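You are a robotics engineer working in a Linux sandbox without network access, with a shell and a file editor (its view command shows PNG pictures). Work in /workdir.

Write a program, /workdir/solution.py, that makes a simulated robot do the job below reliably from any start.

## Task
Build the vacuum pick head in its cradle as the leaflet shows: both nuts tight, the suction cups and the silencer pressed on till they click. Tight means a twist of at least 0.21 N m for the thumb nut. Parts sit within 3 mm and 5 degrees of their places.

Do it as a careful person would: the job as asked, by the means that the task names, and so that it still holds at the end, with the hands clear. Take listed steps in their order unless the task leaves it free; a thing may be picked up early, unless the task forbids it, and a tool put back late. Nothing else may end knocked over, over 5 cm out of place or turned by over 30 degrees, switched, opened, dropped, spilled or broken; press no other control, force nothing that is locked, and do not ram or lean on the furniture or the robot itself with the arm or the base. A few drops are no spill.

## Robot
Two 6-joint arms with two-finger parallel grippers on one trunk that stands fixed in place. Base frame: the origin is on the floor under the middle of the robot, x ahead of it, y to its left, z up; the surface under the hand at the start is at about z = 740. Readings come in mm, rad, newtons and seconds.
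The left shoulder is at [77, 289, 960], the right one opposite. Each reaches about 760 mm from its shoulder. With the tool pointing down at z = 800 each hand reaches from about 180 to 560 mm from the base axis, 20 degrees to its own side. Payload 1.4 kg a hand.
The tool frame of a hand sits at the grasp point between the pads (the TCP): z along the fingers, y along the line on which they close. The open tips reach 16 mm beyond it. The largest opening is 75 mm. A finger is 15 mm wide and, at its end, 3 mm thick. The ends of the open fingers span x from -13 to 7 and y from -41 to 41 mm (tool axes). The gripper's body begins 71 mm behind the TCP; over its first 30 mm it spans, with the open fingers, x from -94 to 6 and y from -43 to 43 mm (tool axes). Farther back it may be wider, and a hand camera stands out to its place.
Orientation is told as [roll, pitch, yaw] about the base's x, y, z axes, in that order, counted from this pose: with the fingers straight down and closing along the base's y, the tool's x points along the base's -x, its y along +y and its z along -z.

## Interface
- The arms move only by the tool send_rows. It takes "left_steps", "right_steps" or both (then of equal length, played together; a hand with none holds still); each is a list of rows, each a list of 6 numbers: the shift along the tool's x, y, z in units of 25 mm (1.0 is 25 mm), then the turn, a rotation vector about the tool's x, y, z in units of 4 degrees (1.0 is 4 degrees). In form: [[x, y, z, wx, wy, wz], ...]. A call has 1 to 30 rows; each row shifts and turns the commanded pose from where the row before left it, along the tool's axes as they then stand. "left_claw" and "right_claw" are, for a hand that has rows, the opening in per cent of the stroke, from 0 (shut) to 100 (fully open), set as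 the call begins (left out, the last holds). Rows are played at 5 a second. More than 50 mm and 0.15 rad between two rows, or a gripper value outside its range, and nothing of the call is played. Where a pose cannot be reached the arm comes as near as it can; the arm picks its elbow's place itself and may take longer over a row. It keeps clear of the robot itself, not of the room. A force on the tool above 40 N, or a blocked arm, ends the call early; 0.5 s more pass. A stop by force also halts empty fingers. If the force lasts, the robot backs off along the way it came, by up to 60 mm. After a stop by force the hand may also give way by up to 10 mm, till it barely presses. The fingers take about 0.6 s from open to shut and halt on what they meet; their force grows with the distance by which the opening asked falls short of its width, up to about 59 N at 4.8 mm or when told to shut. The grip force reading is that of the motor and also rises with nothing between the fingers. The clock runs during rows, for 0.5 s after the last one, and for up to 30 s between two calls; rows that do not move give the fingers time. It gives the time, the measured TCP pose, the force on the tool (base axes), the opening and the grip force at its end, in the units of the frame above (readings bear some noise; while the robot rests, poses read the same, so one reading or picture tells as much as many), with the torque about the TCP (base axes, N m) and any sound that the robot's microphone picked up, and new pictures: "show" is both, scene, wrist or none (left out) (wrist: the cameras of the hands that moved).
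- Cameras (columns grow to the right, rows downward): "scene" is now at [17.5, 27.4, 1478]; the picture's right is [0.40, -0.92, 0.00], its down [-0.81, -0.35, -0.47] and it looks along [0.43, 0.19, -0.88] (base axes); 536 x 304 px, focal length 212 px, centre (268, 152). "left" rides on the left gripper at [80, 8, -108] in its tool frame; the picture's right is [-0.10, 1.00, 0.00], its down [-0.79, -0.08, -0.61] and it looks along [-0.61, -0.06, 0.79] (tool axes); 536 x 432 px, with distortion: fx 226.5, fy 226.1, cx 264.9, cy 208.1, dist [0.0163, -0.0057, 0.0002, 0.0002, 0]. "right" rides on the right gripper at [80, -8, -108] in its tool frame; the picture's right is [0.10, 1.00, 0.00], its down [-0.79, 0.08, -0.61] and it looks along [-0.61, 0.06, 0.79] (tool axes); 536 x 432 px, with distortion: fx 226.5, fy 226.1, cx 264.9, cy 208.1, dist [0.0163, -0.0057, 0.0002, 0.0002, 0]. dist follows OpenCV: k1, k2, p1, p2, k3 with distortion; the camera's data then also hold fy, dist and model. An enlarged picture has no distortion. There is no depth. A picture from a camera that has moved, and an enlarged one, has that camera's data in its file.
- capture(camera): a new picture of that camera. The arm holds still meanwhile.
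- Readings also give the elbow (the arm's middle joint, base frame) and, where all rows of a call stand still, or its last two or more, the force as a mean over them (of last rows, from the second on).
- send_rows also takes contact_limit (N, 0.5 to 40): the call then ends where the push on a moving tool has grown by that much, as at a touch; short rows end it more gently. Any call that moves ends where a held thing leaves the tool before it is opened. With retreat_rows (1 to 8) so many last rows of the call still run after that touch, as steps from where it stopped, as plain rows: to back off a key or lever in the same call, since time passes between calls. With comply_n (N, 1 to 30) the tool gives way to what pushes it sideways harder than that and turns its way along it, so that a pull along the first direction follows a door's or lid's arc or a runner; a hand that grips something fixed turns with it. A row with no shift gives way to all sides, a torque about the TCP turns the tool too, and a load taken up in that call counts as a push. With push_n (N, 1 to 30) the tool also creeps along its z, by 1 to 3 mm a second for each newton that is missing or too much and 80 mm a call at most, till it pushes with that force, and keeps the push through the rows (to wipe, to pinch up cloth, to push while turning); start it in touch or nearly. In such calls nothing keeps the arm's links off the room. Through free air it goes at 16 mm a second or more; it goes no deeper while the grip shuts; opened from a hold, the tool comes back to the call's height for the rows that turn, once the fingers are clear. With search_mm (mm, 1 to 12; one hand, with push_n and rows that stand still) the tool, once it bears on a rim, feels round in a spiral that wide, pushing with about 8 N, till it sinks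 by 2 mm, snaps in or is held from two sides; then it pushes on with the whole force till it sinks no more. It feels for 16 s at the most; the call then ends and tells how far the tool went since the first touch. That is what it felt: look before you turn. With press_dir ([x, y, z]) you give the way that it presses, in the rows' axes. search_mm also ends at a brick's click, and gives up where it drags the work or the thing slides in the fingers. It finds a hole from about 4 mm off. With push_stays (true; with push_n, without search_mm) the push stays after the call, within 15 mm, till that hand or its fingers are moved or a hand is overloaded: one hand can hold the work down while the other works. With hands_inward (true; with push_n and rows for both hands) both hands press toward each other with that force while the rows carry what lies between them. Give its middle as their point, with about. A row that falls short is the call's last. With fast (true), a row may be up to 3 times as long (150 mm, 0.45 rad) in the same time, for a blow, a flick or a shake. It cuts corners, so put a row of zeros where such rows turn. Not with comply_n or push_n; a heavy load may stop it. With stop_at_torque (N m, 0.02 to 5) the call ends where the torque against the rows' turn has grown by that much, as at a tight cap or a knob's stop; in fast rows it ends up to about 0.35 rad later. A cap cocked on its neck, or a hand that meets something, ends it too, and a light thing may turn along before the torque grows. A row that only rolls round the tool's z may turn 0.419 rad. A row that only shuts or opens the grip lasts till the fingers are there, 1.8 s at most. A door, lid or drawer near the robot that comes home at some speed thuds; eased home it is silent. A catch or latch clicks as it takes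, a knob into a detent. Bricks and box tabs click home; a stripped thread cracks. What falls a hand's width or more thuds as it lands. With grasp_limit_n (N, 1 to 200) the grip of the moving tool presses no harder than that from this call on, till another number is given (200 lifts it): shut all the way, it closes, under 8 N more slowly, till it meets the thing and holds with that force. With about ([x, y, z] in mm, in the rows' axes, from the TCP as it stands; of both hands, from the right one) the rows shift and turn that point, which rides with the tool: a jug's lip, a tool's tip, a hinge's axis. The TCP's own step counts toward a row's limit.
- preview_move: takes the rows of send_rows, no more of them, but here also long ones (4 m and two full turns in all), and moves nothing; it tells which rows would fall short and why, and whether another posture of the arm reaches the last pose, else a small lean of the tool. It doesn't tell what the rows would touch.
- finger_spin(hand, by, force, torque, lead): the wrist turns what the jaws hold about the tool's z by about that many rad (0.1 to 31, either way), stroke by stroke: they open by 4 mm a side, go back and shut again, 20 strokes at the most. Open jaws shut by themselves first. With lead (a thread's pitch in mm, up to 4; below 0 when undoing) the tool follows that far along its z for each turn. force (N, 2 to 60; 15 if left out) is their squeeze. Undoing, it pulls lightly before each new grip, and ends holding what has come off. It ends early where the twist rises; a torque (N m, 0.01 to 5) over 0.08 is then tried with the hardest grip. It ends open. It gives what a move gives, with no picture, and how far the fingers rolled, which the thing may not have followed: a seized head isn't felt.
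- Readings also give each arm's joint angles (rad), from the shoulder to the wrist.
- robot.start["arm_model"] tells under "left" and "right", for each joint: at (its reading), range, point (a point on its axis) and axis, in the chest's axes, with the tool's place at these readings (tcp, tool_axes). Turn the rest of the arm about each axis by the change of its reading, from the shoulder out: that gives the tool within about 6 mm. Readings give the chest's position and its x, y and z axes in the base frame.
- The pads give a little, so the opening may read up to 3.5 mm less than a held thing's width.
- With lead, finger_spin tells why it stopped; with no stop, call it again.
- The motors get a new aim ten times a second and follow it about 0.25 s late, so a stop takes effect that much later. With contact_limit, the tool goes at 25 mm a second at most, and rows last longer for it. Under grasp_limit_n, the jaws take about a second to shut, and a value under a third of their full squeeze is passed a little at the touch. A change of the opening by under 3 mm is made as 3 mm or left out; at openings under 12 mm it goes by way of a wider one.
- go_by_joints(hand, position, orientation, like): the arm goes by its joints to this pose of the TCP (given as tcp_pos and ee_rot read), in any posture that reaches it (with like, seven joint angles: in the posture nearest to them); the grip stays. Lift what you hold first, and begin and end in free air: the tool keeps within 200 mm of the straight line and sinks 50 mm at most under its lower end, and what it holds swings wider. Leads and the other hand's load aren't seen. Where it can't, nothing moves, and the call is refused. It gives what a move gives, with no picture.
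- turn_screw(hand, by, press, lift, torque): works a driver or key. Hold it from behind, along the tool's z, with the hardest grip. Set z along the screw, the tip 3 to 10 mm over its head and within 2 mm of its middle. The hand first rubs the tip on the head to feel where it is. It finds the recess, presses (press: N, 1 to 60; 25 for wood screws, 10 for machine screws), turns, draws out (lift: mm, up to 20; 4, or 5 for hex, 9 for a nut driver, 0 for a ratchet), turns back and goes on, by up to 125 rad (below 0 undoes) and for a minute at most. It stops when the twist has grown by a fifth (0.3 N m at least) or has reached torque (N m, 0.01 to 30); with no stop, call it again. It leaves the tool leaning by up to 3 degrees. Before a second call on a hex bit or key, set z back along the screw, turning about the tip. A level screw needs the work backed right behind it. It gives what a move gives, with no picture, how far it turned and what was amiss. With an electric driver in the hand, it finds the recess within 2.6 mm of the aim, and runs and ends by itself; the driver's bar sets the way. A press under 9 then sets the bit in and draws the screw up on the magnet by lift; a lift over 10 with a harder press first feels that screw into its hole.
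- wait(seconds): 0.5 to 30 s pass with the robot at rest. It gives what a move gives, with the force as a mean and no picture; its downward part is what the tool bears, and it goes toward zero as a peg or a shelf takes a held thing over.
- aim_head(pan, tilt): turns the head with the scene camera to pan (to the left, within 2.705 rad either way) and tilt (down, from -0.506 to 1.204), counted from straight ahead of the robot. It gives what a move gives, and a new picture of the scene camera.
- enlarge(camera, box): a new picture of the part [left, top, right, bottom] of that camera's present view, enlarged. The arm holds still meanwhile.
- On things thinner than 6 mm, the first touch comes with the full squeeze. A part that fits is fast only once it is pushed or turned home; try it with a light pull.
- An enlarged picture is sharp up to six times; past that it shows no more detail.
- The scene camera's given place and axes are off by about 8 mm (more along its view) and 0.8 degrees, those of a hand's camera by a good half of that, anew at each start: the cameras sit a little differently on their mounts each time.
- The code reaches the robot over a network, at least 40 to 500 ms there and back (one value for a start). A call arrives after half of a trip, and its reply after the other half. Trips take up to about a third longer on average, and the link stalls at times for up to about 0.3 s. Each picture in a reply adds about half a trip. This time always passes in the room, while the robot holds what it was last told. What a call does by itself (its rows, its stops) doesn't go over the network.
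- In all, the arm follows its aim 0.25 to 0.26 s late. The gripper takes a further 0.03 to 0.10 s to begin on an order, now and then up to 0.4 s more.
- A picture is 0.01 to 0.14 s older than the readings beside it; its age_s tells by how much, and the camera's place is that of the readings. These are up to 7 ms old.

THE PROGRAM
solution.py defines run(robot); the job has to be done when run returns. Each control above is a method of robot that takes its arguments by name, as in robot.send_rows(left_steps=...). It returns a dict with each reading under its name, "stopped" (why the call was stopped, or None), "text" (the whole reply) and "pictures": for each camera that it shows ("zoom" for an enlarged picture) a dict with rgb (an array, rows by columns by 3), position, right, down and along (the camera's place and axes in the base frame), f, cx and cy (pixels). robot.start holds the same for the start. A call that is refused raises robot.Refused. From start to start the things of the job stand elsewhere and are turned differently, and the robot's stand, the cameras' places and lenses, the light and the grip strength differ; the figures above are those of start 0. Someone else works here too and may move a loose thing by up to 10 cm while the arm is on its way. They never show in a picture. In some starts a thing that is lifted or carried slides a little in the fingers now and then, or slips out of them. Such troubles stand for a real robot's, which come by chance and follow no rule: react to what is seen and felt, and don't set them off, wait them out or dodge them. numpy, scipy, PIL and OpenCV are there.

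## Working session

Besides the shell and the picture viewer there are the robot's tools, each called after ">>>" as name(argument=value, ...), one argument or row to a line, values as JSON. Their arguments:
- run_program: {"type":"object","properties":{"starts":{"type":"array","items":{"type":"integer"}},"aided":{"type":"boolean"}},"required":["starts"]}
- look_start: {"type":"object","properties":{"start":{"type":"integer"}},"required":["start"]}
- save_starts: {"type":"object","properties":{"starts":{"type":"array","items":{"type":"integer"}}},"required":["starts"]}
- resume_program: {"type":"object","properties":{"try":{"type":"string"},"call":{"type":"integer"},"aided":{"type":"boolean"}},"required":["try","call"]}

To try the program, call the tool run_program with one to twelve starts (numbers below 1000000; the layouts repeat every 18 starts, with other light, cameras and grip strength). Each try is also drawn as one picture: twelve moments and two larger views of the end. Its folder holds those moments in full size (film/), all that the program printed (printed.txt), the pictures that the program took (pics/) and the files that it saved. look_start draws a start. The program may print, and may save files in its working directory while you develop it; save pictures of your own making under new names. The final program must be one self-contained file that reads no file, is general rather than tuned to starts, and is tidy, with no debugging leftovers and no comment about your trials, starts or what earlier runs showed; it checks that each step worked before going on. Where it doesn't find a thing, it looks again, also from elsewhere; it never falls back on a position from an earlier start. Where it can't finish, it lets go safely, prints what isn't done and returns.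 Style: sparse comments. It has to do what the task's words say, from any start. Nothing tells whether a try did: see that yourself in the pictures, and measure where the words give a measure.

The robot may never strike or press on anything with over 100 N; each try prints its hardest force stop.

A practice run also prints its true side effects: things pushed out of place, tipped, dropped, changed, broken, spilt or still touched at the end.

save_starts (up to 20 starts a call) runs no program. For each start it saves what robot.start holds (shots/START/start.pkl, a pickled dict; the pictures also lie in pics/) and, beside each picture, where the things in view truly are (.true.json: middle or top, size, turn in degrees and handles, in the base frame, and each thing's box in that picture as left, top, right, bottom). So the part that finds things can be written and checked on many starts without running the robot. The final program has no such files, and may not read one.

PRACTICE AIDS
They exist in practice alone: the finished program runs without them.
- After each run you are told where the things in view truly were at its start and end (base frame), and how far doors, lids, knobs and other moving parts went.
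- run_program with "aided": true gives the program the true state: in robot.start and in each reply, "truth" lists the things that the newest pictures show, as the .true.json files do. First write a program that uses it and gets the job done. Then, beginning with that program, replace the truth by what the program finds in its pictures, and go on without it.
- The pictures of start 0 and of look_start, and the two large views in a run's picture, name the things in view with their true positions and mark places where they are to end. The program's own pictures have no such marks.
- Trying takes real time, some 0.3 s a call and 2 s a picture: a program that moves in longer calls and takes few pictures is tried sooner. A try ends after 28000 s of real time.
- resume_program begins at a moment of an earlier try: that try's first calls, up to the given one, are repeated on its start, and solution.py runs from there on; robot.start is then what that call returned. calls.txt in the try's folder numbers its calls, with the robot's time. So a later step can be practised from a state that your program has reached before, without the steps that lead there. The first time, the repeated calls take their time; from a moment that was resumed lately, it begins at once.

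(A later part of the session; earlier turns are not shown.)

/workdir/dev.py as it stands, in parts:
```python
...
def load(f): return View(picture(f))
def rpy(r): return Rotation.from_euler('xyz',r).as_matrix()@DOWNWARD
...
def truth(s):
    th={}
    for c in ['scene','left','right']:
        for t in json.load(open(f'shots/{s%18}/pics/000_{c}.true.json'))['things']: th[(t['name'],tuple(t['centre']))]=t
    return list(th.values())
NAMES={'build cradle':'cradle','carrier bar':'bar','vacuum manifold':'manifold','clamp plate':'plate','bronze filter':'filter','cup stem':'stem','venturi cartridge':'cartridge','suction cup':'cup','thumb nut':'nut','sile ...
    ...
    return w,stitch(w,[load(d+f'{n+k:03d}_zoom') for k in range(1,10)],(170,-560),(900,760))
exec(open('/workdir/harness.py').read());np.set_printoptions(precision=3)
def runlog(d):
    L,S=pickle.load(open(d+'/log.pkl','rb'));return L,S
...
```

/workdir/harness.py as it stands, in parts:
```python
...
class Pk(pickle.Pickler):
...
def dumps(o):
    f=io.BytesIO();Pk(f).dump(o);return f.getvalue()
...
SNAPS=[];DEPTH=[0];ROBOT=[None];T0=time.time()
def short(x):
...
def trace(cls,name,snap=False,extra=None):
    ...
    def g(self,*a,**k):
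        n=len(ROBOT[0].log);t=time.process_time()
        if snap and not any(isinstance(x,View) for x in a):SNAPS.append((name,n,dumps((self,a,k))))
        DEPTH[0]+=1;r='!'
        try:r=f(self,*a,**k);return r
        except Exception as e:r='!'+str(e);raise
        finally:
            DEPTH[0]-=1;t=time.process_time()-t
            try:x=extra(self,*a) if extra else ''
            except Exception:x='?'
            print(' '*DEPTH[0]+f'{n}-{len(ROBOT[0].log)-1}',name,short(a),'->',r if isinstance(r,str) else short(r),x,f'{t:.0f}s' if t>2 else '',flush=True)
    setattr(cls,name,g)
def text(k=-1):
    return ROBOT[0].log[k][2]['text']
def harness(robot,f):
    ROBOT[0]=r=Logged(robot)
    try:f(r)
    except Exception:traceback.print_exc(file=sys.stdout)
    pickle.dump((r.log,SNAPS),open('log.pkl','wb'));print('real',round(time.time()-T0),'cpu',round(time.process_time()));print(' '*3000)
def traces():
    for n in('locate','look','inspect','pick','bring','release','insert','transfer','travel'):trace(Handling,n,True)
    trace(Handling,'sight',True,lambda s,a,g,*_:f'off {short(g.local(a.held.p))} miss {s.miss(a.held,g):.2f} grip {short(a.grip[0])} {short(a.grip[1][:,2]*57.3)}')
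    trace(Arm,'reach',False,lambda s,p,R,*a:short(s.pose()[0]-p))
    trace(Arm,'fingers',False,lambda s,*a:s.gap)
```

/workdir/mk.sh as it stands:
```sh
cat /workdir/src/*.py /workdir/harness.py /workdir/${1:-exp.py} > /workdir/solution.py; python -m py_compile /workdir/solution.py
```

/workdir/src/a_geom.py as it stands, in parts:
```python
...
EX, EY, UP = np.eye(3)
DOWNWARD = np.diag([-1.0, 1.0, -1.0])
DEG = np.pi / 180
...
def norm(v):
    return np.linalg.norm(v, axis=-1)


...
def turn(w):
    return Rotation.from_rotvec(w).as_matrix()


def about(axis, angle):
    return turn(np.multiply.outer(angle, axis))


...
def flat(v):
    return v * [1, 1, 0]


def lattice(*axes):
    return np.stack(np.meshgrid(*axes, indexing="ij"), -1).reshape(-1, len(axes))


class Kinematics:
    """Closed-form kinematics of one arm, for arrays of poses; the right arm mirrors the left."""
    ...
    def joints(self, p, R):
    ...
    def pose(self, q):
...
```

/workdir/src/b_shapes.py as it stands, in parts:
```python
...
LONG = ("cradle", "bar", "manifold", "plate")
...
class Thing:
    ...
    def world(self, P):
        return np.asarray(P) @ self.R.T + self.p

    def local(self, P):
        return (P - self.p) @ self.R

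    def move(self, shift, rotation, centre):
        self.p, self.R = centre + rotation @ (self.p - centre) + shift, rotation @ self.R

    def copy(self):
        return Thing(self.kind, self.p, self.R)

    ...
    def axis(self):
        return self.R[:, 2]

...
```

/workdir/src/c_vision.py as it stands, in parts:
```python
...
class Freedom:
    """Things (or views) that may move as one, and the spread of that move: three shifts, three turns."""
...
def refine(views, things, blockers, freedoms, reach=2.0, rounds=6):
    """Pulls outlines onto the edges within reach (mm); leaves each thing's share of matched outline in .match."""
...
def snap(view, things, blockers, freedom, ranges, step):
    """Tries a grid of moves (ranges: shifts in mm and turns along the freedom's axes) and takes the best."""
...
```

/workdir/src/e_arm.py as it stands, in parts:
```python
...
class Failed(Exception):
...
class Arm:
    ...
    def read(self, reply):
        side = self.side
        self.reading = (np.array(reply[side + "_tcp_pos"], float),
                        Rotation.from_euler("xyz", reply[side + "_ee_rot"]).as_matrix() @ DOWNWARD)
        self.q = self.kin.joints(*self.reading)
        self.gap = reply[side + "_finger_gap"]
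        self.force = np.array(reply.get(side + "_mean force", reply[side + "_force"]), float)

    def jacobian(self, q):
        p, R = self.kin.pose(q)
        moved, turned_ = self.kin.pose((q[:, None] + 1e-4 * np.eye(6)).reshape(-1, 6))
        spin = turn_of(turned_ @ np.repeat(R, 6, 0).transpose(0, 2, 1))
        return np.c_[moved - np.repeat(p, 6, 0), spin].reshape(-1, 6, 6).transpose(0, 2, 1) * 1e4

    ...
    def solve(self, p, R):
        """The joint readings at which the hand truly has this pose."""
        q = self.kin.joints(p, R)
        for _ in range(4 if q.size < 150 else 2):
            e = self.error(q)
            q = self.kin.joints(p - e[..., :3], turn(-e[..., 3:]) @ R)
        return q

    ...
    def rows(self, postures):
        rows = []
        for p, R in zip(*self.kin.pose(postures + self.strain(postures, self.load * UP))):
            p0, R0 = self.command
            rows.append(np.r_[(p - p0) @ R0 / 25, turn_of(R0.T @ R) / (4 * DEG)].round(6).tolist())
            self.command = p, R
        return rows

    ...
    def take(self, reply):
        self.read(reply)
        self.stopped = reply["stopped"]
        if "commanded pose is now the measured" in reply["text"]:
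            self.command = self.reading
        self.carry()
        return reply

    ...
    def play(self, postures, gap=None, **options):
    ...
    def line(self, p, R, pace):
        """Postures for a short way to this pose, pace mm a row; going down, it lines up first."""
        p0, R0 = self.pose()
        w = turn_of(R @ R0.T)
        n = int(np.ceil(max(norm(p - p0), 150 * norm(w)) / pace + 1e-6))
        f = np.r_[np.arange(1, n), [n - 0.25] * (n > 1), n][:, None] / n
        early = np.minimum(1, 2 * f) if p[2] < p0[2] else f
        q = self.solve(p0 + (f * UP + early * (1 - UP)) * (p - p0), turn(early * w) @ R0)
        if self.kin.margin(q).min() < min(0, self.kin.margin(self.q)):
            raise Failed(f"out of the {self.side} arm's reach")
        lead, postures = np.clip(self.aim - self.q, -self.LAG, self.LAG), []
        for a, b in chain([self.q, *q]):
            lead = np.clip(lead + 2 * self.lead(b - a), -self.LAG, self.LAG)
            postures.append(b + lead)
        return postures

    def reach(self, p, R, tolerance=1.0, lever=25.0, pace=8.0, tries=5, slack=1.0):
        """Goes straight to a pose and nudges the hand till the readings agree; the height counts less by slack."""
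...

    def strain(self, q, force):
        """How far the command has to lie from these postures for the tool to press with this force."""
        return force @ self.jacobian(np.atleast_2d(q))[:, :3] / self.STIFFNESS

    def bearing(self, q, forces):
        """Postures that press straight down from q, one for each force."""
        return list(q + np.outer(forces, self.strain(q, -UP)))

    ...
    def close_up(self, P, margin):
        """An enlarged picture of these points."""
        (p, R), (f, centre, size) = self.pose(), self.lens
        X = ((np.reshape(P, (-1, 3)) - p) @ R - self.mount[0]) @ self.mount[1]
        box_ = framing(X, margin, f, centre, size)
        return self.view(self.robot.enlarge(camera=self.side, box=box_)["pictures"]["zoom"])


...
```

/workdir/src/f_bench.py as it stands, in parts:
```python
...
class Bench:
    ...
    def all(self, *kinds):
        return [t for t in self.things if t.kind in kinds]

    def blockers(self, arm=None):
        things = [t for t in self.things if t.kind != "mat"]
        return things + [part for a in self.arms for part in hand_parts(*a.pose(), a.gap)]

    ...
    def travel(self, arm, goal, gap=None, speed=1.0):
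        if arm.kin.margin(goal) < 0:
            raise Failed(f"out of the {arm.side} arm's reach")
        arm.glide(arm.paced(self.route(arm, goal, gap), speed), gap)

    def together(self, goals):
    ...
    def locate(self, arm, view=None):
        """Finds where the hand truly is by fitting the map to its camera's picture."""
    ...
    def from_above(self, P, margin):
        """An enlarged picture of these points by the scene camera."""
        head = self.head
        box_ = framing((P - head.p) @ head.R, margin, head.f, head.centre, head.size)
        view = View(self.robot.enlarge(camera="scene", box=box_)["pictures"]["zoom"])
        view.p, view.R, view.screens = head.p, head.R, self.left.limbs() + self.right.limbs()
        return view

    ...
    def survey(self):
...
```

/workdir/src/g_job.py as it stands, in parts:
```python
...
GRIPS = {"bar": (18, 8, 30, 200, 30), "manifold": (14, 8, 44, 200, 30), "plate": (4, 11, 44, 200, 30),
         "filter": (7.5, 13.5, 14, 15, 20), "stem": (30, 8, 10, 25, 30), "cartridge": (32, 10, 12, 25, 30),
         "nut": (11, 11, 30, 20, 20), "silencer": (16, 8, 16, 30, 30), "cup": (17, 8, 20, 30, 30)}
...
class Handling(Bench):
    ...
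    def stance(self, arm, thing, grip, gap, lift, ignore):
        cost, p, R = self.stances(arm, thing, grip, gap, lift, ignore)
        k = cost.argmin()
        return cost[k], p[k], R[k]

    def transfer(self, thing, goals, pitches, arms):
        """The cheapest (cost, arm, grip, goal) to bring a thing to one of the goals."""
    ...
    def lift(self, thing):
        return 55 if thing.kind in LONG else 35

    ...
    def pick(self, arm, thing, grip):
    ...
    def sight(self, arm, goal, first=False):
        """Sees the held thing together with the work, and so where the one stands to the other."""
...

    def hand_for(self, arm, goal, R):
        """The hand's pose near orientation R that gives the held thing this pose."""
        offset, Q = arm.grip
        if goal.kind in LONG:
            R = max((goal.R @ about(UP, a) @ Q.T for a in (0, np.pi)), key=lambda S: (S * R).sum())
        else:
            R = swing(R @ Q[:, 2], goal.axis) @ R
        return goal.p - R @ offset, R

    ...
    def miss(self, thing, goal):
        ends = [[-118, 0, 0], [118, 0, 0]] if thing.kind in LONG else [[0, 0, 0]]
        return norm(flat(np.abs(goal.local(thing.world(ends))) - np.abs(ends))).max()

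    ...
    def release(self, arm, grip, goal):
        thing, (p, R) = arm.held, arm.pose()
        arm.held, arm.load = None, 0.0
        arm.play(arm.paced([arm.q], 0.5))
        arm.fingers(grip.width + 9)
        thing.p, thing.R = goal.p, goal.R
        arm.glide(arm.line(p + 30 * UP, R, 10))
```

View /workdir/tmp/a.png

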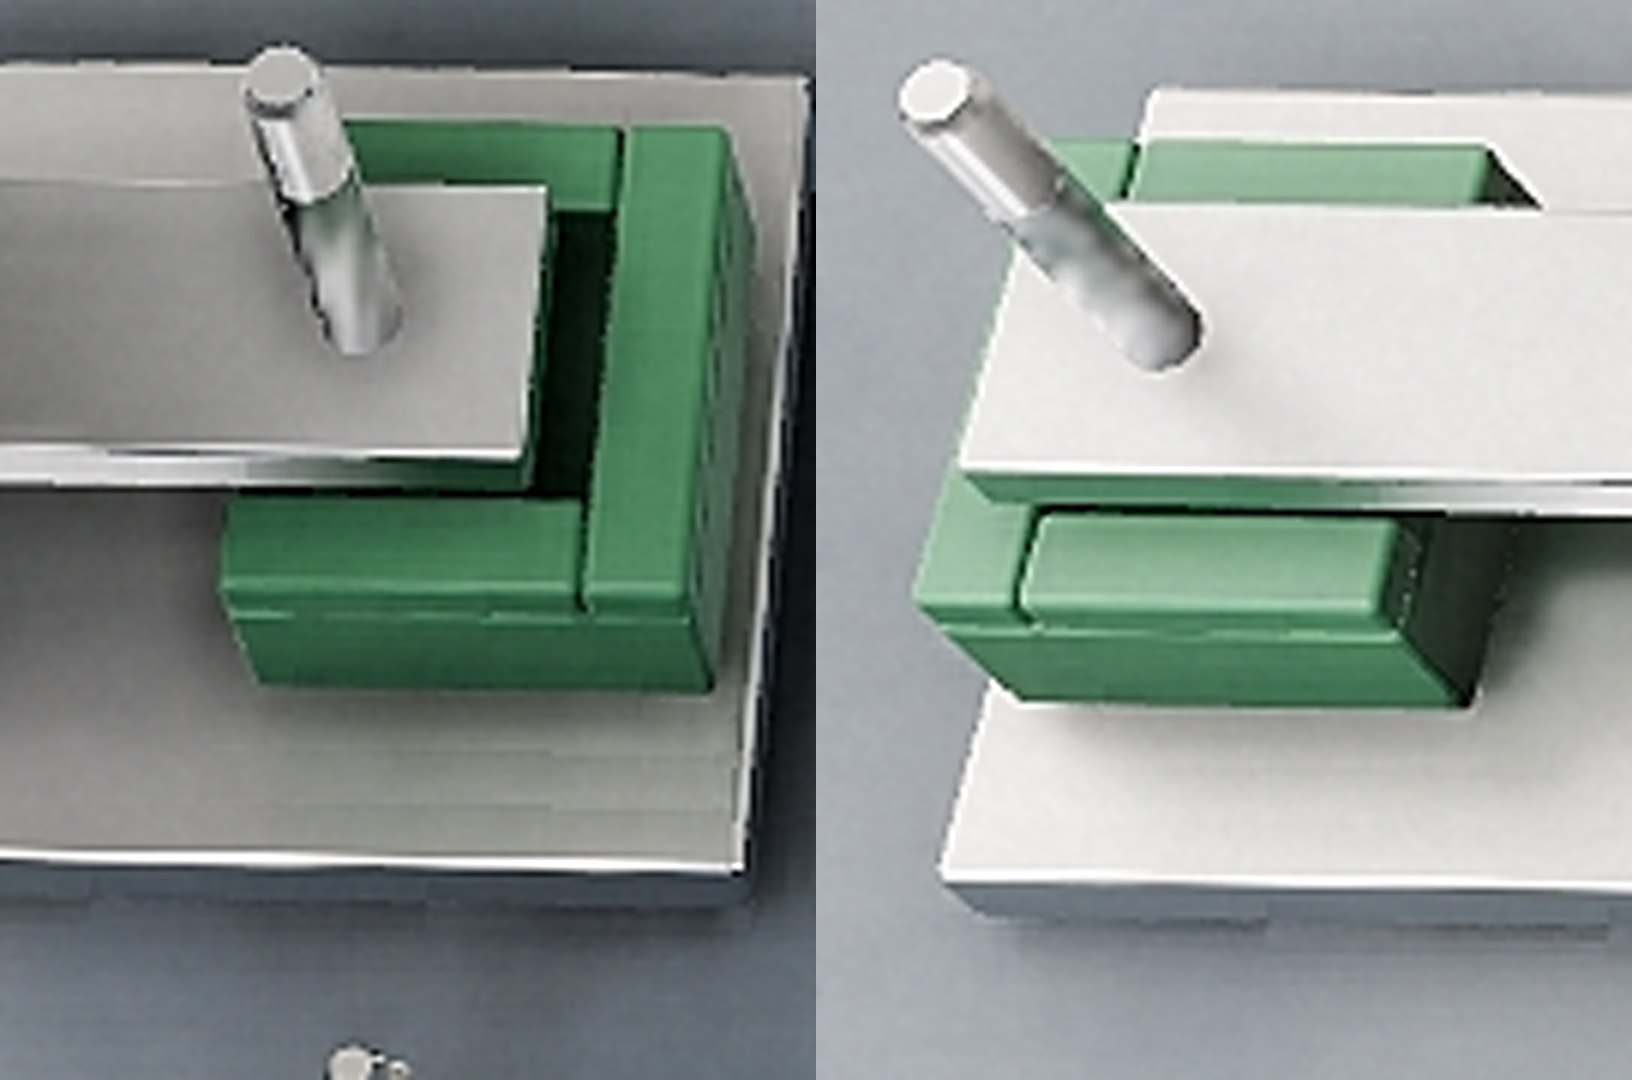

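```bash
cd /workdir && cat > exp2.py <<'E'
def job(robot):
    b=Handling(robot);rng=np.random.default_rng(1)
    P=[(np.array([400.,200,870]),about(UP,1.3)@DOWNWARD),(np.array([520.,-200,870]),DOWNWARD)]
    q0=[a.kin.joints(*p) for a,p in zip(b.arms,P)];b.together(q0)
    D=[]
    for a,q in zip(b.arms,q0):
        J=a.jacobian(q[None])[0];W=lattice(*[np.linspace(-.04,.04,9)]*3)
        d=np.linalg.solve(J,np.c_[0*W+10*UP,W].T).T
        k=(np.minimum(np.abs(d).min(1),.012)-.05*norm(W)).argmax();D.append(d[k]);print(W[k],d[k]*1e3)
    for name,prof,ex in(('A',[1,.5,.15,0],2),('B',[1,0],2),('C',[1,1,0],2),('D',[2,1,0],2)):
        E=[]
        for t in range(6):
            G=[q+rng.uniform(-.003,.003,6) for q in q0]
            rep=robot.send_rows(**{a.side+'_steps':a.rows([g+f*(d+ex*a.LAG*np.sign(d)) for f in prof]) for a,g,d in zip(b.arms,G,D)})
            for a in b.arms:a.take(rep)
            E.append([np.r_[(a.q-g)*np.sign(d)*1e3,a.kin.pose(a.q)[0]-a.kin.pose(g)[0]] for a,g,d in zip(b.arms,G,D)])
        E=np.array(E)
        for i in(0,1):print(name,i,E[:,i].mean(0).round(1),E[:,i].std(0).round(2))
def run(robot):harness(robot,job)
E
sh mk.sh exp2.py
```

```text
(no output)
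```

>>> run_program(
  starts=[0,2],
  aided=true,
)

```text
start 0: the program ran to its end; ended at 3 s after 2 calls; force stops 0; side effects: none; picture: runs/017_start0/film.png
truly, at the start (base frame, mm): build cradle middle [401.0, 290.0, 764.0], turned -176.0 degrees; carrier bar middle [400.0, 405.0, 782.0], turned 0.0 degrees; vacuum manifold middle [400.0, 480.0, 758.0], turned 0.0 degrees; clamp plate middle [400.0, 555.0, 759.0], turned 0.0 degrees; bronze filter middle [297.0, -184.0, 751.0], turned -43.0 degrees; cup stem middle [534.0, 110.0, 770.0], turned -61.0 degrees; bronze filter middle [450.0, -27.0, 751.0], turned 81.0 degrees; cup stem middle [544.0, 144.0, 770.0], turned -159.0 degrees; bronze filter middle [284.0, -142.0, 751.0], turned -58.0 degrees; cup stem middle [478.0, 63.0, 770.0], turned 165.0 degrees; bronze filter middle [313.0, -65.0, 751.0], turned -93.0 degrees; cup stem middle [422.0, 83.0, 770.0], turned 42.0 degrees; venturi cartridge middle [546.0, -142.0, 769.0], turned -9.0 degrees; suction cup middle [332.0, 37.0, 758.0], turned 96.0 degrees; suction cup middle [326.0, -129.0, 758.0], turned -148.0 degrees; suction cup middle [400.0, -36.0, 758.0], turned -79.0 degrees
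truly, at the end (base frame, mm): build cradle middle [401.0, 290.0, 764.0], turned -176.0 degrees; carrier bar middle [400.0, 405.0, 782.0], turned 0.0 degrees; vacuum manifold middle [400.0, 480.0, 758.0], turned 0.0 degrees; clamp plate middle [400.0, 555.0, 759.0], turned 0.0 degrees; bronze filter middle [297.0, -184.0, 751.0], turned -43.0 degrees; cup stem middle [534.0, 110.0, 770.0], turned -61.0 degrees; bronze filter middle [450.0, -27.0, 751.0], turned 81.0 degrees; cup stem middle [544.0, 144.0, 770.0], turned -159.0 degrees; bronze filter middle [284.0, -142.0, 751.0], turned -58.0 degrees; cup stem middle [478.0, 63.0, 770.0], turned 165.0 degrees; bronze filter middle [313.0, -65.0, 751.0], turned -93.0 degrees; cup stem middle [422.0, 83.0, 770.0], turned 42.0 degrees; venturi cartridge middle [546.0, -142.0, 769.0], turned -9.0 degrees; suction cup middle [332.0, 37.0, 758.0], turned 96.0 degrees; suction cup middle [326.0, -129.0, 758.0], turned -148.0 degrees; suction cup middle [400.0, -36.0, 758.0], turned -79.0 degrees

start 2: the program ran to its end; ended at 3 s after 2 calls; force stops 0; side effects: none; picture: runs/017_start2/film.png
truly, at the start (base frame, mm): build cradle middle [420.0, 250.0, 764.0], turned -90.0 degrees; carrier bar middle [400.0, 455.0, 782.0], turned 0.0 degrees; vacuum manifold middle [400.0, 530.0, 758.0], turned 0.0 degrees; clamp plate middle [400.0, 605.0, 759.0], turned 0.0 degrees; bronze filter middle [306.0, -20.0, 751.0], turned 164.0 degrees; cup stem middle [505.0, 292.0, 770.0], turned -135.0 degrees; bronze filter middle [334.0, -82.0, 751.0], turned 85.0 degrees; cup stem middle [494.0, 200.0, 770.0], turned -90.0 degrees; bronze filter middle [400.0, -72.0, 751.0], turned 57.0 degrees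; cup stem middle [482.0, -50.0, 770.0], turned 7.0 degrees; bronze filter middle [295.0, 67.0, 751.0], turned -105.0 degrees; cup stem middle [337.0, 127.0, 770.0], turned 53.0 degrees; venturi cartridge middle [575.0, -83.0, 763.0], turned -127.0 degrees; suction cup middle [467.0, 22.0, 758.0], turned -1.0 degrees; suction cup middle [385.0, -111.0, 758.0], turned 135.0 degrees; suction cup middle [282.0, -147.0, 758.0], turned 115.0 degrees
truly, at the end (base frame, mm): build cradle middle [420.0, 250.0, 764.0], turned -90.0 degrees; carrier bar middle [400.0, 455.0, 782.0], turned 0.0 degrees; vacuum manifold middle [400.0, 530.0, 758.0], turned 0.0 degrees; clamp plate middle [400.0, 605.0, 759.0], turned 0.0 degrees; bronze filter middle [306.0, -20.0, 751.0], turned 164.0 degrees; bronze filter middle [334.0, -82.0, 751.0], turned 85.0 degrees; cup stem middle [494.0, 200.0, 770.0], turned -90.0 degrees; bronze filter middle [400.0, -72.0, 751.0], turned 57.0 degrees; cup stem middle [482.0, -50.0, 770.0], turned 7.0 degrees; bronze filter middle [295.0, 67.0, 751.0], turned -105.0 degrees; cup stem middle [337.0, 127.0, 770.0], turned 53.0 degrees; venturi cartridge middle [575.0, -83.0, 763.0], turned -127.0 degrees; suction cup middle [467.0, 22.0, 758.0], turned -1.0 degrees; suction cup middle [385.0, -111.0, 758.0], turned 135.0 degrees; suction cup middle [282.0, -147.0, 758.0], turned 115.0 degrees; suction cup middle [397.0, -13.0, 758.0], turned 26.0 degrees
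```

```bash
cd /workdir && grep -v '^ *$' runs/017_start0/printed.txt | cut -c1-200
```

```text
[-0.03  0.    0.  ] [-13.81 -16.32 -13.81  25.28 -29.61 -13.81]
[-0.04  0.    0.  ] [   12.7    628.23 -1321.53   701.08    39.24    12.7 ]
Traceback (most recent call last):
  File "solution.py", line 1502, in harness
    try:f(r)
        ~^^^
  File "solution.py", line 1523, in job
    rep=robot.send_rows(**{a.side+'_steps':a.rows([g+f*(d+ex*a.LAG*np.sign(d)) for f in prof]) for a,g,d in zip(b.arms,G,D)})
  File "solution.py", line 1459, in call
    try:r=getattr(s.r,name)(**k)
          ~~~~~~~~~~~~~~~~~^^^^^
Refused: row 1 steps farther than a row can; nothing moved
real 3 cpu 0
```

```bash
cd /workdir && sed -i 's/520.,-200,870/450.,-200,850/' exp2.py && sh mk.sh exp2.py
```

```text
(no output)
```

>>> run_program(
  starts=[0],
  aided=true,
)

```text
start 0: the program ran to its end; ended at 36 s after 25 calls; force stops 0; side effects: none; picture: runs/018_start0/film.png
truly, at the start (base frame, mm): build cradle middle [401.0, 290.0, 764.0], turned -176.0 degrees; carrier bar middle [400.0, 405.0, 782.0], turned 0.0 degrees; vacuum manifold middle [400.0, 480.0, 758.0], turned 0.0 degrees; clamp plate middle [400.0, 555.0, 759.0], turned 0.0 degrees; bronze filter middle [297.0, -184.0, 751.0], turned -43.0 degrees; cup stem middle [534.0, 110.0, 770.0], turned -61.0 degrees; bronze filter middle [450.0, -27.0, 751.0], turned 81.0 degrees; cup stem middle [544.0, 144.0, 770.0], turned -159.0 degrees; bronze filter middle [284.0, -142.0, 751.0], turned -58.0 degrees; cup stem middle [478.0, 63.0, 770.0], turned 165.0 degrees; bronze filter middle [313.0, -65.0, 751.0], turned -93.0 degrees; cup stem middle [422.0, 83.0, 770.0], turned 42.0 degrees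; venturi cartridge middle [546.0, -142.0, 769.0], turned -9.0 degrees; suction cup middle [332.0, 37.0, 758.0], turned 96.0 degrees; suction cup middle [326.0, -129.0, 758.0], turned -148.0 degrees; suction cup middle [400.0, -36.0, 758.0], turned -79.0 degrees
truly, at the end (base frame, mm): build cradle middle [401.0, 290.0, 764.0], turned -176.0 degrees; carrier bar middle [400.0, 405.0, 782.0], turned 0.0 degrees; vacuum manifold middle [400.0, 480.0, 758.0], turned 0.0 degrees; clamp plate middle [400.0, 555.0, 759.0], turned 0.0 degrees; bronze filter middle [297.0, -184.0, 751.0], turned -43.0 degrees; cup stem middle [534.0, 110.0, 770.0], turned -61.0 degrees; bronze filter middle [450.0, -27.0, 751.0], turned 81.0 degrees; cup stem middle [544.0, 144.0, 770.0], turned -159.0 degrees; bronze filter middle [284.0, -142.0, 751.0], turned -58.0 degrees; cup stem middle [478.0, 63.0, 770.0], turned 165.0 degrees; bronze filter middle [313.0, -65.0, 751.0], turned -93.0 degrees; cup stem middle [422.0, 83.0, 770.0], turned 42.0 degrees; venturi cartridge middle [546.0, -142.0, 769.0], turned -9.0 degrees; suction cup middle [332.0, 37.0, 758.0], turned 96.0 degrees; suction cup middle [326.0, -129.0, 758.0], turned -148.0 degrees; suction cup middle [400.0, -36.0, 758.0], turned -79.0 degrees
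```

```bash
cd /workdir && grep -v '^ *$' runs/018_start0/printed.txt | cut -c1-200
```

```text
[-0.03  0.    0.  ] [-13.81 -16.32 -13.81  25.28 -29.61 -13.81]
[-0.03 -0.01  0.  ] [ 11.75 -14.15 -18.08  29.22  31.48  11.75]
A 0 [ 4.9 10.   7.1  4.6  9.2  6.8  2.1 -0.1  5.4] [1.9  1.37 2.34 1.51 1.46 2.33 0.45 0.52 0.31]
A 1 [ 2.3 13.1  3.5  3.4  6.   4.5  1.6  0.5  5.8] [0.85 1.74 3.93 3.82 2.33 1.66 0.4  0.51 0.87]
B 0 [ 5.1 10.   8.6  2.1  6.3  3.5  3.4  0.2  5.6] [1.21 1.85 1.39 2.12 2.25 2.37 0.48 0.56 0.38]
B 1 [ 2.7 12.6  1.  -0.9  4.8  5.   1.7  0.9  5. ] [1.43 1.72 2.37 3.42 0.67 1.09 0.74 0.75 0.87]
C 0 [ 4.5 13.1  9.5  1.9  6.3  3.4  3.9 -0.1  6.9] [1.77 0.79 2.18 2.05 1.71 2.95 0.37 0.5  0.42]
C 1 [ 5.9 15.3  3.4 -0.2  5.7  5.4  2.3  2.2  6.5] [1.68 1.51 5.85 4.26 2.5  1.53 0.98 0.7  0.89]
D 0 [ 4.8 12.7  9.9  3.8  6.8  6.1  3.5  0.1  6.9] [1.43 3.54 4.45 3.66 1.53 2.   0.52 0.35 0.5 ]
D 1 [ 6.5 19.9  4.5  1.1  5.8  6.8  2.7  2.6  8.6] [0.67 3.27 4.04 3.2  1.66 0.9  0.44 0.4  0.83]
real 34 cpu 0
```

```bash
cd /workdir && export OMP_NUM_THREADS=1 && python - <<'E'
from dev import *
L,S=runlog('runs/018_start0');st=pickle.load(open('shots/0/start.pkl','rb'))
rng=np.random.default_rng(1);np.set_printoptions(precision=1)
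K=[Kinematics(s,st['arm_model'][s]['range']) for s in('left','right')]
P=[(np.array([400.,200,870]),about(UP,1.3)@DOWNWARD),(np.array([450.,-200,850]),DOWNWARD)]
q0=[k.joints(*p) for k,p in zip(K,P)]
for n in range(24):
    r=L[2+n][2];G=[rng.uniform(-.003,.003,6) for q in q0]
    if n>=12:continue
    for i,s in enumerate(('left',)):
        q=K[i].joints(np.array(r[s+'_tcp_pos']),rpy(r[s+'_ee_rot']))
        print(n,G[i]*1e3,(q-q0[i])*1e3,(np.array(r[s+'_joint angles'])[K[i].JOINTS]-q0[i])*1e3,round(r['t']-L[1+n][2]['t'],2))
print(L[5][2]['text'],L[5][2]['left_tcp_pos'],L[5][2]['left_joint angles'])
E
```

```text
0 [ 0.1  2.7 -2.1  2.7 -1.1 -0.5] [ -6.4  -5.5 -10.6   7.3 -11.1  -6.3] [ -7.3  -5.9  -8.4   5.8 -11.8  -5.3] 1.6
1 [-1.   1.7 -1.2 -0.3 -2.2 -0.6] [ -6.5  -6.5 -11.9   5.8 -12.6 -11.3] [ -5.3  -5.9 -12.4   5.8 -11.8 -10.3] 1.6
2 [ 2.8  1.3  0.2 -1.3 -2.   2.8] [ -5.  -10.1  -2.9   0.4 -12.5  -2.8] [ -5.3  -9.9  -3.4   0.8 -11.8  -3.3] 1.5
3 [-2.8  0.2 -0.2 -2.6  0.8  2.1] [ -7.2 -10.7  -5.8   3.4  -8.5  -5.1] [ -8.3 -10.9  -5.4   3.8  -8.8  -5.3] 1.6
4 [-2.1  1.9  1.1  1.7 -1.9  1.8] [-5.2 -9.4 -6.8  7.1 -8.1 -6.1] [ -5.3 -10.9  -7.4   7.8  -6.8  -6.3] 1.6
5 [-1.4 -3.   0.9  1.3  2.  -1.3] [ -3.6 -12.6  -6.1   5.3  -6.5  -4.5] [ -3.3 -10.9  -7.4   3.8  -6.8  -5.3] 1.6
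6 [ 2.4 -0.5  0.5 -2.9  1.   2.5] [-3.  -9.  -9.8  2.5 -6.9 -4.9] [ -3.3 -10.9  -8.4   2.8  -6.8  -5.3] 1.2
7 [ 2.  -2.6  2.  -2.  -0.7 -1.1] [ -2.9 -10.5  -8.1  -1.7  -7.4  -5.7] [ -3.3 -10.9  -8.4  -1.2  -6.8  -6.3] 1.1
8 [-2.4  0.8 -0.7  1.4  0.9 -0.4] [-6.7 -9.5 -9.5  2.  -9.  -4.5] [-7.3 -9.9 -8.4  2.8 -8.8 -5.3] 1.2
9 [ 3.  -1.5 -1.5 -2.6 -1.5  1.6] [ -0.1 -10.5  -9.3   1.2  -5.    2. ] [ -0.3 -10.9  -8.4   2.8  -6.8   0.7] 1.2
10 [ 0.5  2.   1.4 -0.8 -0.3 -0.8] [ -5.5 -11.4  -4.8  -1.4  -4.   -3.5] [-5.3 -9.9 -7.4  0.8 -3.8 -3.3] 1.2
11 [2.8 1.6 1.7 1.6 0.6 2.5] [-4.  -9.3 -6.8  4.5 -5.3  0. ] [-3.3 -9.9 -7.4  3.8 -4.8  0.7] 1.2
t: 9.3
left_tcp_pos: [402.3, 200.8, 875.3]
left_ee_rot: [-0.014, 0.007, 1.302]
left_force: [-1.3, 0.9, 0.3]
left_moment: [-0.03, 0.07, -0.01]
left_finger_gap: 75.0
left_grip_force: 0.1
left_joint angles: [0.154, 0.386, 0.0, 1.787, 0.956, 1.562, 1.457]
left_elbow: [177.9, 281.9, 1205.0]
right_tcp_pos: [450.4, -200.3, 855.2]
right_ee_rot: [-0.006, -0.01, -0.005]
right_force: [-4.8, -0.6, 0.6]
right_moment: [-0.08, -0.01, 0.01]
right_finger_gap: 75.0
right_grip_force: 0.0
right_joint angles: [0.229, 0.742, 0.0, 1.306, 1.086, 1.58, 0.234]
right_elbow: [253.1, -255.1, 1154.8]
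left joints allow a turn about the tool's z of: [3.665, -0.524]
right joints allow a turn about the tool's z of: [1.745, -2.269]
chest position: [0.2, 0.1, 960.1]
chest axes: [[1.0, 0.0, 0.0], [0.0, 1.0, 0.0], [0.0, 0.0, 1.0]]
head pan, tilt: [0.407, 1.082] [402.3, 200.8, 875.3] [0.154, 0.386, 0.0, 1.787, 0.956, 1.562, 1.457]
```

```bash
cd /workdir && cat > ed.py <<'E'
import re
def sub(f,a,b):
    f=[x for x in __import__('glob').glob('/workdir/src/*.py') if x.split('/')[-1][0]==f][0] if len(f)==1 else f
    s=open(f).read();assert s.count(a)==1,(f,a,s.count(a));open(f,'w').write(s.replace(a,b))
def fn(f,name,new):
    """replace def name (method or function) by new text"""
    f=[x for x in __import__('glob').glob('/workdir/src/*.py') if x.split('/')[-1][0]==f][0] if len(f)==1 else f
    s=open(f).read();m=list(re.finditer(r'^( *)def '+name+r'\(.*\n(?:(?:\1 +.*)?\n)*',s,re.M));assert len(m)==1,(name,len(m));m=m[0]
    body=m.group(0);tail=body[len(body.rstrip('\n')):]
    open(f,'w').write(s[:m.start()]+(new.strip('\n')+tail if new.strip() else '')+s[m.end():])
E
python - <<'E'
from ed import *
sub('e','''            raise Failed(f"out of the {self.side} arm's reach")
        lead, postures''','''            raise Failed(f"out of the {self.side} arm's reach")
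        return self.leading(q)

    def leading(self, q):
        lead, postures''')
fn('e','strain','''
    def strain(self, q, force):
        """How far the command has to lie from these postures for the tool to press with this force."""
        return (force[..., None] * self.jacobian(np.atleast_2d(q))[:, :3]).sum(1) / self.STIFFNESS
''')
fn('g','bring','''
    def bring(self, arm, goal, grip, height):
        R = self.stance(arm, goal, grip, grip.width + 8, self.lift(goal), [arm.held])[2]
        p, R = self.hand_for(arm, goal, R)
        self.travel(arm, arm.solve(p + height * UP, R), speed=0.6)
        self.locate(arm)
        self.sight(arm, goal, True)

    def hover(self, arm, goal, offset, tolerance=1.0):
        """Holds the thing off its goal by a shift and a turn in the goal's axes."""
        target = goal.copy()
        target.move(goal.R @ offset[:3], turn(goal.R @ offset[3:]), goal.p)
        for _ in range(3):
            arm.reach(*self.hand_for(arm, target), tolerance, 100 if goal.kind in LONG else 25, 4, 3, slack=4)
            self.sight(arm, goal)
            if self.miss(arm.held, target) < 1.5 * tolerance:
                break

    def work(self, arm, goal, steps):
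        """Leads the held thing through steps in touch: a shift, a turn and a force each, in the goal's axes."""
        p, R = self.hand_for(arm, goal)
        shift, spin, force = np.array(steps, float).transpose(1, 0, 2) @ goal.R.T
        Q = turn(spin * DEG)
        q = arm.solve(goal.p + shift + Q @ (p - goal.p), Q @ R)
        arm.play(arm.leading(q) + arm.strain(q, force))
        return goal.local(arm.held.p)[2]

    def back_off(self, arm, height):
        p, R = arm.pose()
        arm.play([(arm.aim + arm.q) / 2] + arm.line(p + height * UP, R, 4))

    def seat_bar(self, arm, goal):
        """Dips one corner of the bar into its pocket, slides it against the walls and lays the bar flat."""
        for x, y in ((1, 1), (-1, -1), (1, -1), (-1, 1)):
            lean, level = [-6 * y, 0.6 * x, 0], [0, 0, 0]
            self.hover(arm, goal, np.r_[-3 * x, -4.5 * y, 12, np.multiply(lean, DEG)], 1.4)
            self.work(arm, goal, [([-3 * x, -4.5 * y, z], lean, [0, 0, -push]) for z, push in ((8, 0), (5, 0), (3, 0), (3, 1))]
                      + [([x, -4.5 * y, 3], lean, [x * f, 0, -1.5]) for f in (0.5, 1.3, 2)]
                      + [([x, -0.5 * y, 3], lean, [x * (2.5 - f), y * f, -1.5]) for f in (0.5, 1.3, 2)]
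                      + [([0, y, 1], np.multiply(lean, 0.4), [0, 1.5 * y, -3]), ([0, 0, 0], level, [0, y / 2, -4]),
                         ([0, 0, 0], level, [0, 0, -4])])
            self.sight(arm, goal)
            if goal.local(arm.held.p)[2] < 1.5 and self.miss(arm.held, goal) < 2.5:
                return True
            self.back_off(arm, 10)
        return False
''')
fn('g','insert','''
    def enter(self, arm, goal, depth):
        """Sets the held thing on the rim and twists it in; lifts it and lines it up anew where it stays out."""
        long, bias = goal.kind in LONG, np.zeros(3)
        for _ in range(8):
            self.hover(arm, goal, np.r_[bias + (depth + (5 if long else 3)) * UP, 0, 0, 0])
            twists = np.array([1, 0, -1, 0, 0.6, 0]) * (2.2 if long else 5)
            left = self.work(arm, goal, [(bias + (depth + z) * UP, 0 * UP, 0 * UP) for z in (1, -1, -3)]
                             + [((depth - 3) * UP, a * UP, -f * UP) for a, f in zip(twists, (0.5, 1, 1.5, 2, 2, 2))])
            if left < depth - 3:
                return True
            self.sight(arm, goal)
            if goal.local(arm.held.p)[2] < depth - 3:
                return True
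            bias = np.clip(bias - 0.5 * flat(goal.local(arm.held.p)), -2, 2)
            self.back_off(arm, 7 if long else 5)
        return False

    def insert(self, arm, goal, depth, within=1.5):
        """Feeds the held thing down to its goal, and rocks it where it jams."""
        if not self.enter(arm, goal, depth):
            return False
        stalls = 0
        while stalls < 5:
            before = goal.local(arm.held.p)[2]
            if before > within:
                rock = [(before * UP, way * (1 + stalls), 0 * UP) for way in (EY, EX, -EY, -EX, EY / 2)] * (stalls > 0)
                heights = np.linspace(before, max(-2, before - 16), 5)
                push = [(heights[-1] * UP, 0 * UP, -(3 + stalls) * UP)] * int(heights[-1] < 0)
                left = self.work(arm, goal, rock + [(z * UP, 0 * UP, 0 * UP) for z in heights] + push)
                if left > within and before - left > 10:
                    continue
            self.sight(arm, goal)
            if goal.local(arm.held.p)[2] < within:
                return True
            stalls += 1
        return False
''')
sub('g','''    def hand_for(self, arm, goal, R):
        """The hand's pose near orientation R that gives the held thing this pose."""
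        offset, Q = arm.grip
''','''    def hand_for(self, arm, goal, R=None):
        """The hand's pose near orientation R that gives the held thing this pose."""
        offset, Q = arm.grip
        R = arm.pose()[1] if R is None else R
''')
sub('harness.py',"'insert','transfer'","'insert','enter','seat_bar','transfer'")
sub('harness.py',"f'off {short(g.local(a.held.p))} miss","f'off {short(g.local(a.held.p))} tilt {short(a.held.axis@g.R[:,:2]*57.3)} miss")
sub('harness.py'," {short(a.grip[1][:,2]*57.3)}')"," {short(a.grip[1][:2,2]*57.3)}')\n    trace(Handling,'work',False,lambda s,a,g,*_:f'off {short(g.local(a.held.p))} tilt {short(a.held.axis@g.R[:,:2]*57.3)} F {short(a.force)} '+extra_text())")
sub('harness.py',"name,short(a),'->'","name,short(a) if name not in('sight','work','reach','locate','inspect') else '','->'")
sub('harness.py',"def harness(","def extra_text():\n    return ' | '.join(l for l in text().split('\\n') if not l.startswith(('right','left','chest','head','truth','t:')))[:400]\ndef harness(")
E
cat > exp.py <<'E'
def job(robot):
    b=Handling(robot);b.survey();print([short(t) for t in b.things])
    cr=b.all('cradle')[0];b.built=[cr]
    def at(kind,x,z):return Thing(kind,cr.world([x,0,z]),cr.R)
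    x=118 if abs(norm(cr.world([118,0,0])-b.left.kin.base)-420)<abs(norm(cr.world([-118,0,0])-b.left.kin.base)-420) else -118
    steps=[(at('bar',0,16),6),(at('manifold',0,38),50),(at('filter',38,57),5),(at('stem',38,50.5),11.5),(at('plate',0,62),28.5),(at('cup',38,90.5),9),(at('nut',x,70),18)]
    for goal,depth in steps:
        SNAPS.append(('step',len(robot.log),dumps((b,goal,depth))))
        pitches=range(-GRIPS[goal.kind][4],GRIPS[goal.kind][4]+1,10) if goal.kind!='nut' else [0,10,-10,20,30]
        (c,arm,grip,_),thing=min(((b.transfer(t,[goal],pitches,[b.left]),t) for t in b.all(goal.kind) if t not in b.built),key=lambda o:o[0][0])
        if arm is None:print('no way',goal.kind);continue
        b.pick(arm,thing,grip);b.bring(arm,goal,grip,depth+(24 if goal.kind in LONG else 14))
        O=0*UP
        if goal.kind=='plate':b.hover(arm,goal,np.r_[0,0,depth+14,0,0,0],1.5)
        if goal.kind in('cup','nut'):
            for k in range(3):
                b.hover(arm,goal,np.r_[0,0,depth+3,0,0,0])
                b.work(arm,goal,[((depth+z)*UP,O,O) for z in(1,-1,-3)]+[((depth-3)*UP,5*a*UP,-f*UP) for a,f in zip([1,0,-1,0],(1,2,3,3))]);b.sight(arm,goal)
                if b.miss(thing,goal)<1:break
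                if k<2:b.back_off(arm,7)
        if goal.kind=='cup':
            for F in (6,10,14,18,22,26):
                z=goal.local(thing.p)[2];b.work(arm,goal,[(z*UP,O,-f*UP) for f in (F-2,F)])
                if 'click' in text():break
            b.sight(arm,goal)
        elif goal.kind=='nut':
            arm.play(arm.bearing(arm.q,[2]))
            for k in range(5):
                arm.take(robot.finger_spin(hand='left',by=6.3 if k==0 else 25,lead=1.25,torque=0.3));print(robot.log[-1][2]['t'],extra_text(),short(goal.local(thing.p)));arm.held=None
                v=arm.close_up(thing.world(thing.shape.corners),15);f=Freedom([thing],thing.p,[2,2,5,.02,.02,.01]);snap(v,[thing],b.blockers(),f,[3,3,8,0,0,0],1);refine([v],[thing],b.blockers(),[f]);print(short(goal.local(thing.p)),thing.match)
                b.from_above(thing.world(thing.shape.corners),15)
                if arm.stopped:break
            return
        elif not (b.seat_bar(arm,goal) if goal.kind=='bar' else b.insert(arm,goal,depth)):print('NOT SEATED');return
        if goal.kind=='filter':goal.p[2]-=16.5
        b.release(arm,grip,goal);b.built.append(thing);b.locate(arm)
def run(robot):
    traces();harness(robot,job)
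E
sh mk.sh; export OMP_NUM_THREADS=1; python - <<'E'
from dev import *
for s in range(18):
    T=truth(s);c=[t for t in T if t['name']=='build cradle'][0]
    print(s,c['centre'][:2],c['yaw'],{k:sorted(int(np.hypot(t['centre'][0]-60,t['centre'][1]-300)) for t in T if NAMES.get(t['name'])==k) for k in('filter','stem','cup','nut')})
E
```

```text
0 [401.0, 290.0] -176.0 {'filter': [444, 495, 508, 538], 'stem': [422, 480, 508, 510], 'cup': [378, 478, 504], 'nut': []}
1 [434.0, 72.0] 15.0 {'filter': [554, 577, 582, 646], 'stem': [605, 645, 674, 771], 'cup': [458, 549, 588], 'nut': []}
2 [420.0, 250.0] -90.0 {'filter': [330, 403, 470, 503], 'stem': [326, 445, 445, 548], 'cup': [492, 499, 523], 'nut': []}
3 [470.0, 100.0] -90.0 {'filter': [568, 599, 618, 645], 'stem': [556, 594, 768, 789], 'cup': [486, 508, 543], 'nut': []}
4 [420.0, 200.0] -90.0 {'filter': [376, 405, 532, 593], 'stem': [503, 571, 597, 647], 'cup': [452, 493, 555], 'nut': []}
5 [477.0, 203.0] -169.0 {'filter': [487, 543, 576, 601], 'stem': [451, 606, 659, 749], 'cup': [515, 541, 598], 'nut': []}
6 [470.0, 100.0] -90.0 {'filter': [575, 629, 648, 680], 'stem': [465, 714, 738], 'cup': [476, 565, 641, 689], 'nut': []}
7 [325.0, 232.0] 174.0 {'filter': [377, 400, 443, 452], 'stem': [394, 462, 485, 547], 'cup': [284, 434, 477], 'nut': []}
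8 [420.0, 150.0] -90.0 {'filter': [455, 523, 577, 640], 'stem': [533, 560, 611, 639], 'cup': [508, 518, 563], 'nut': []}
9 [370.0, 250.0] -90.0 {'filter': [317, 340, 421, 455], 'stem': [286, 379, 428, 535], 'cup': [294, 410, 493], 'nut': []}
10 [390.0, 200.0] -120.0 {'filter': [525, 534, 562, 611], 'stem': [470, 500, 582, 618], 'cup': [500, 560, 592], 'nut': []}
11 [492.0, 169.0] -30.0 {'filter': [609, 654, 709, 735], 'stem': [536, 664, 709, 780], 'cup': [559, 619, 679], 'nut': []}
12 [420.0, 150.0] -90.0 {'filter': [418, 462, 499, 558], 'stem': [364, 482, 561, 684], 'cup': [436, 537, 567], 'nut': []}
13 [470.0, 150.0] -90.0 {'filter': [419, 558, 574, 646], 'stem': [549, 607, 621, 696], 'cup': [516, 556, 615], 'nut': []}
14 [320.0, 118.0] -33.0 {'filter': [365, 471, 500, 501], 'stem': [474, 536, 624, 631], 'cup': [427, 440, 597], 'nut': []}
15 [320.0, 100.0] -90.0 {'filter': [401, 510, 593, 632], 'stem': [449, 501, 561, 681], 'cup': [471, 557, 620], 'nut': []}
16 [255.0, 214.0] -85.0 {'filter': [406, 487, 511, 517], 'stem': [387, 412, 535, 598], 'cup': [422, 454, 487], 'nut': []}
17 [370.0, 150.0] -90.0 {'filter': [393, 529, 533, 603], 'stem': [460, 468, 637, 701], 'cup': [452, 503, 587], 'nut': []}
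```

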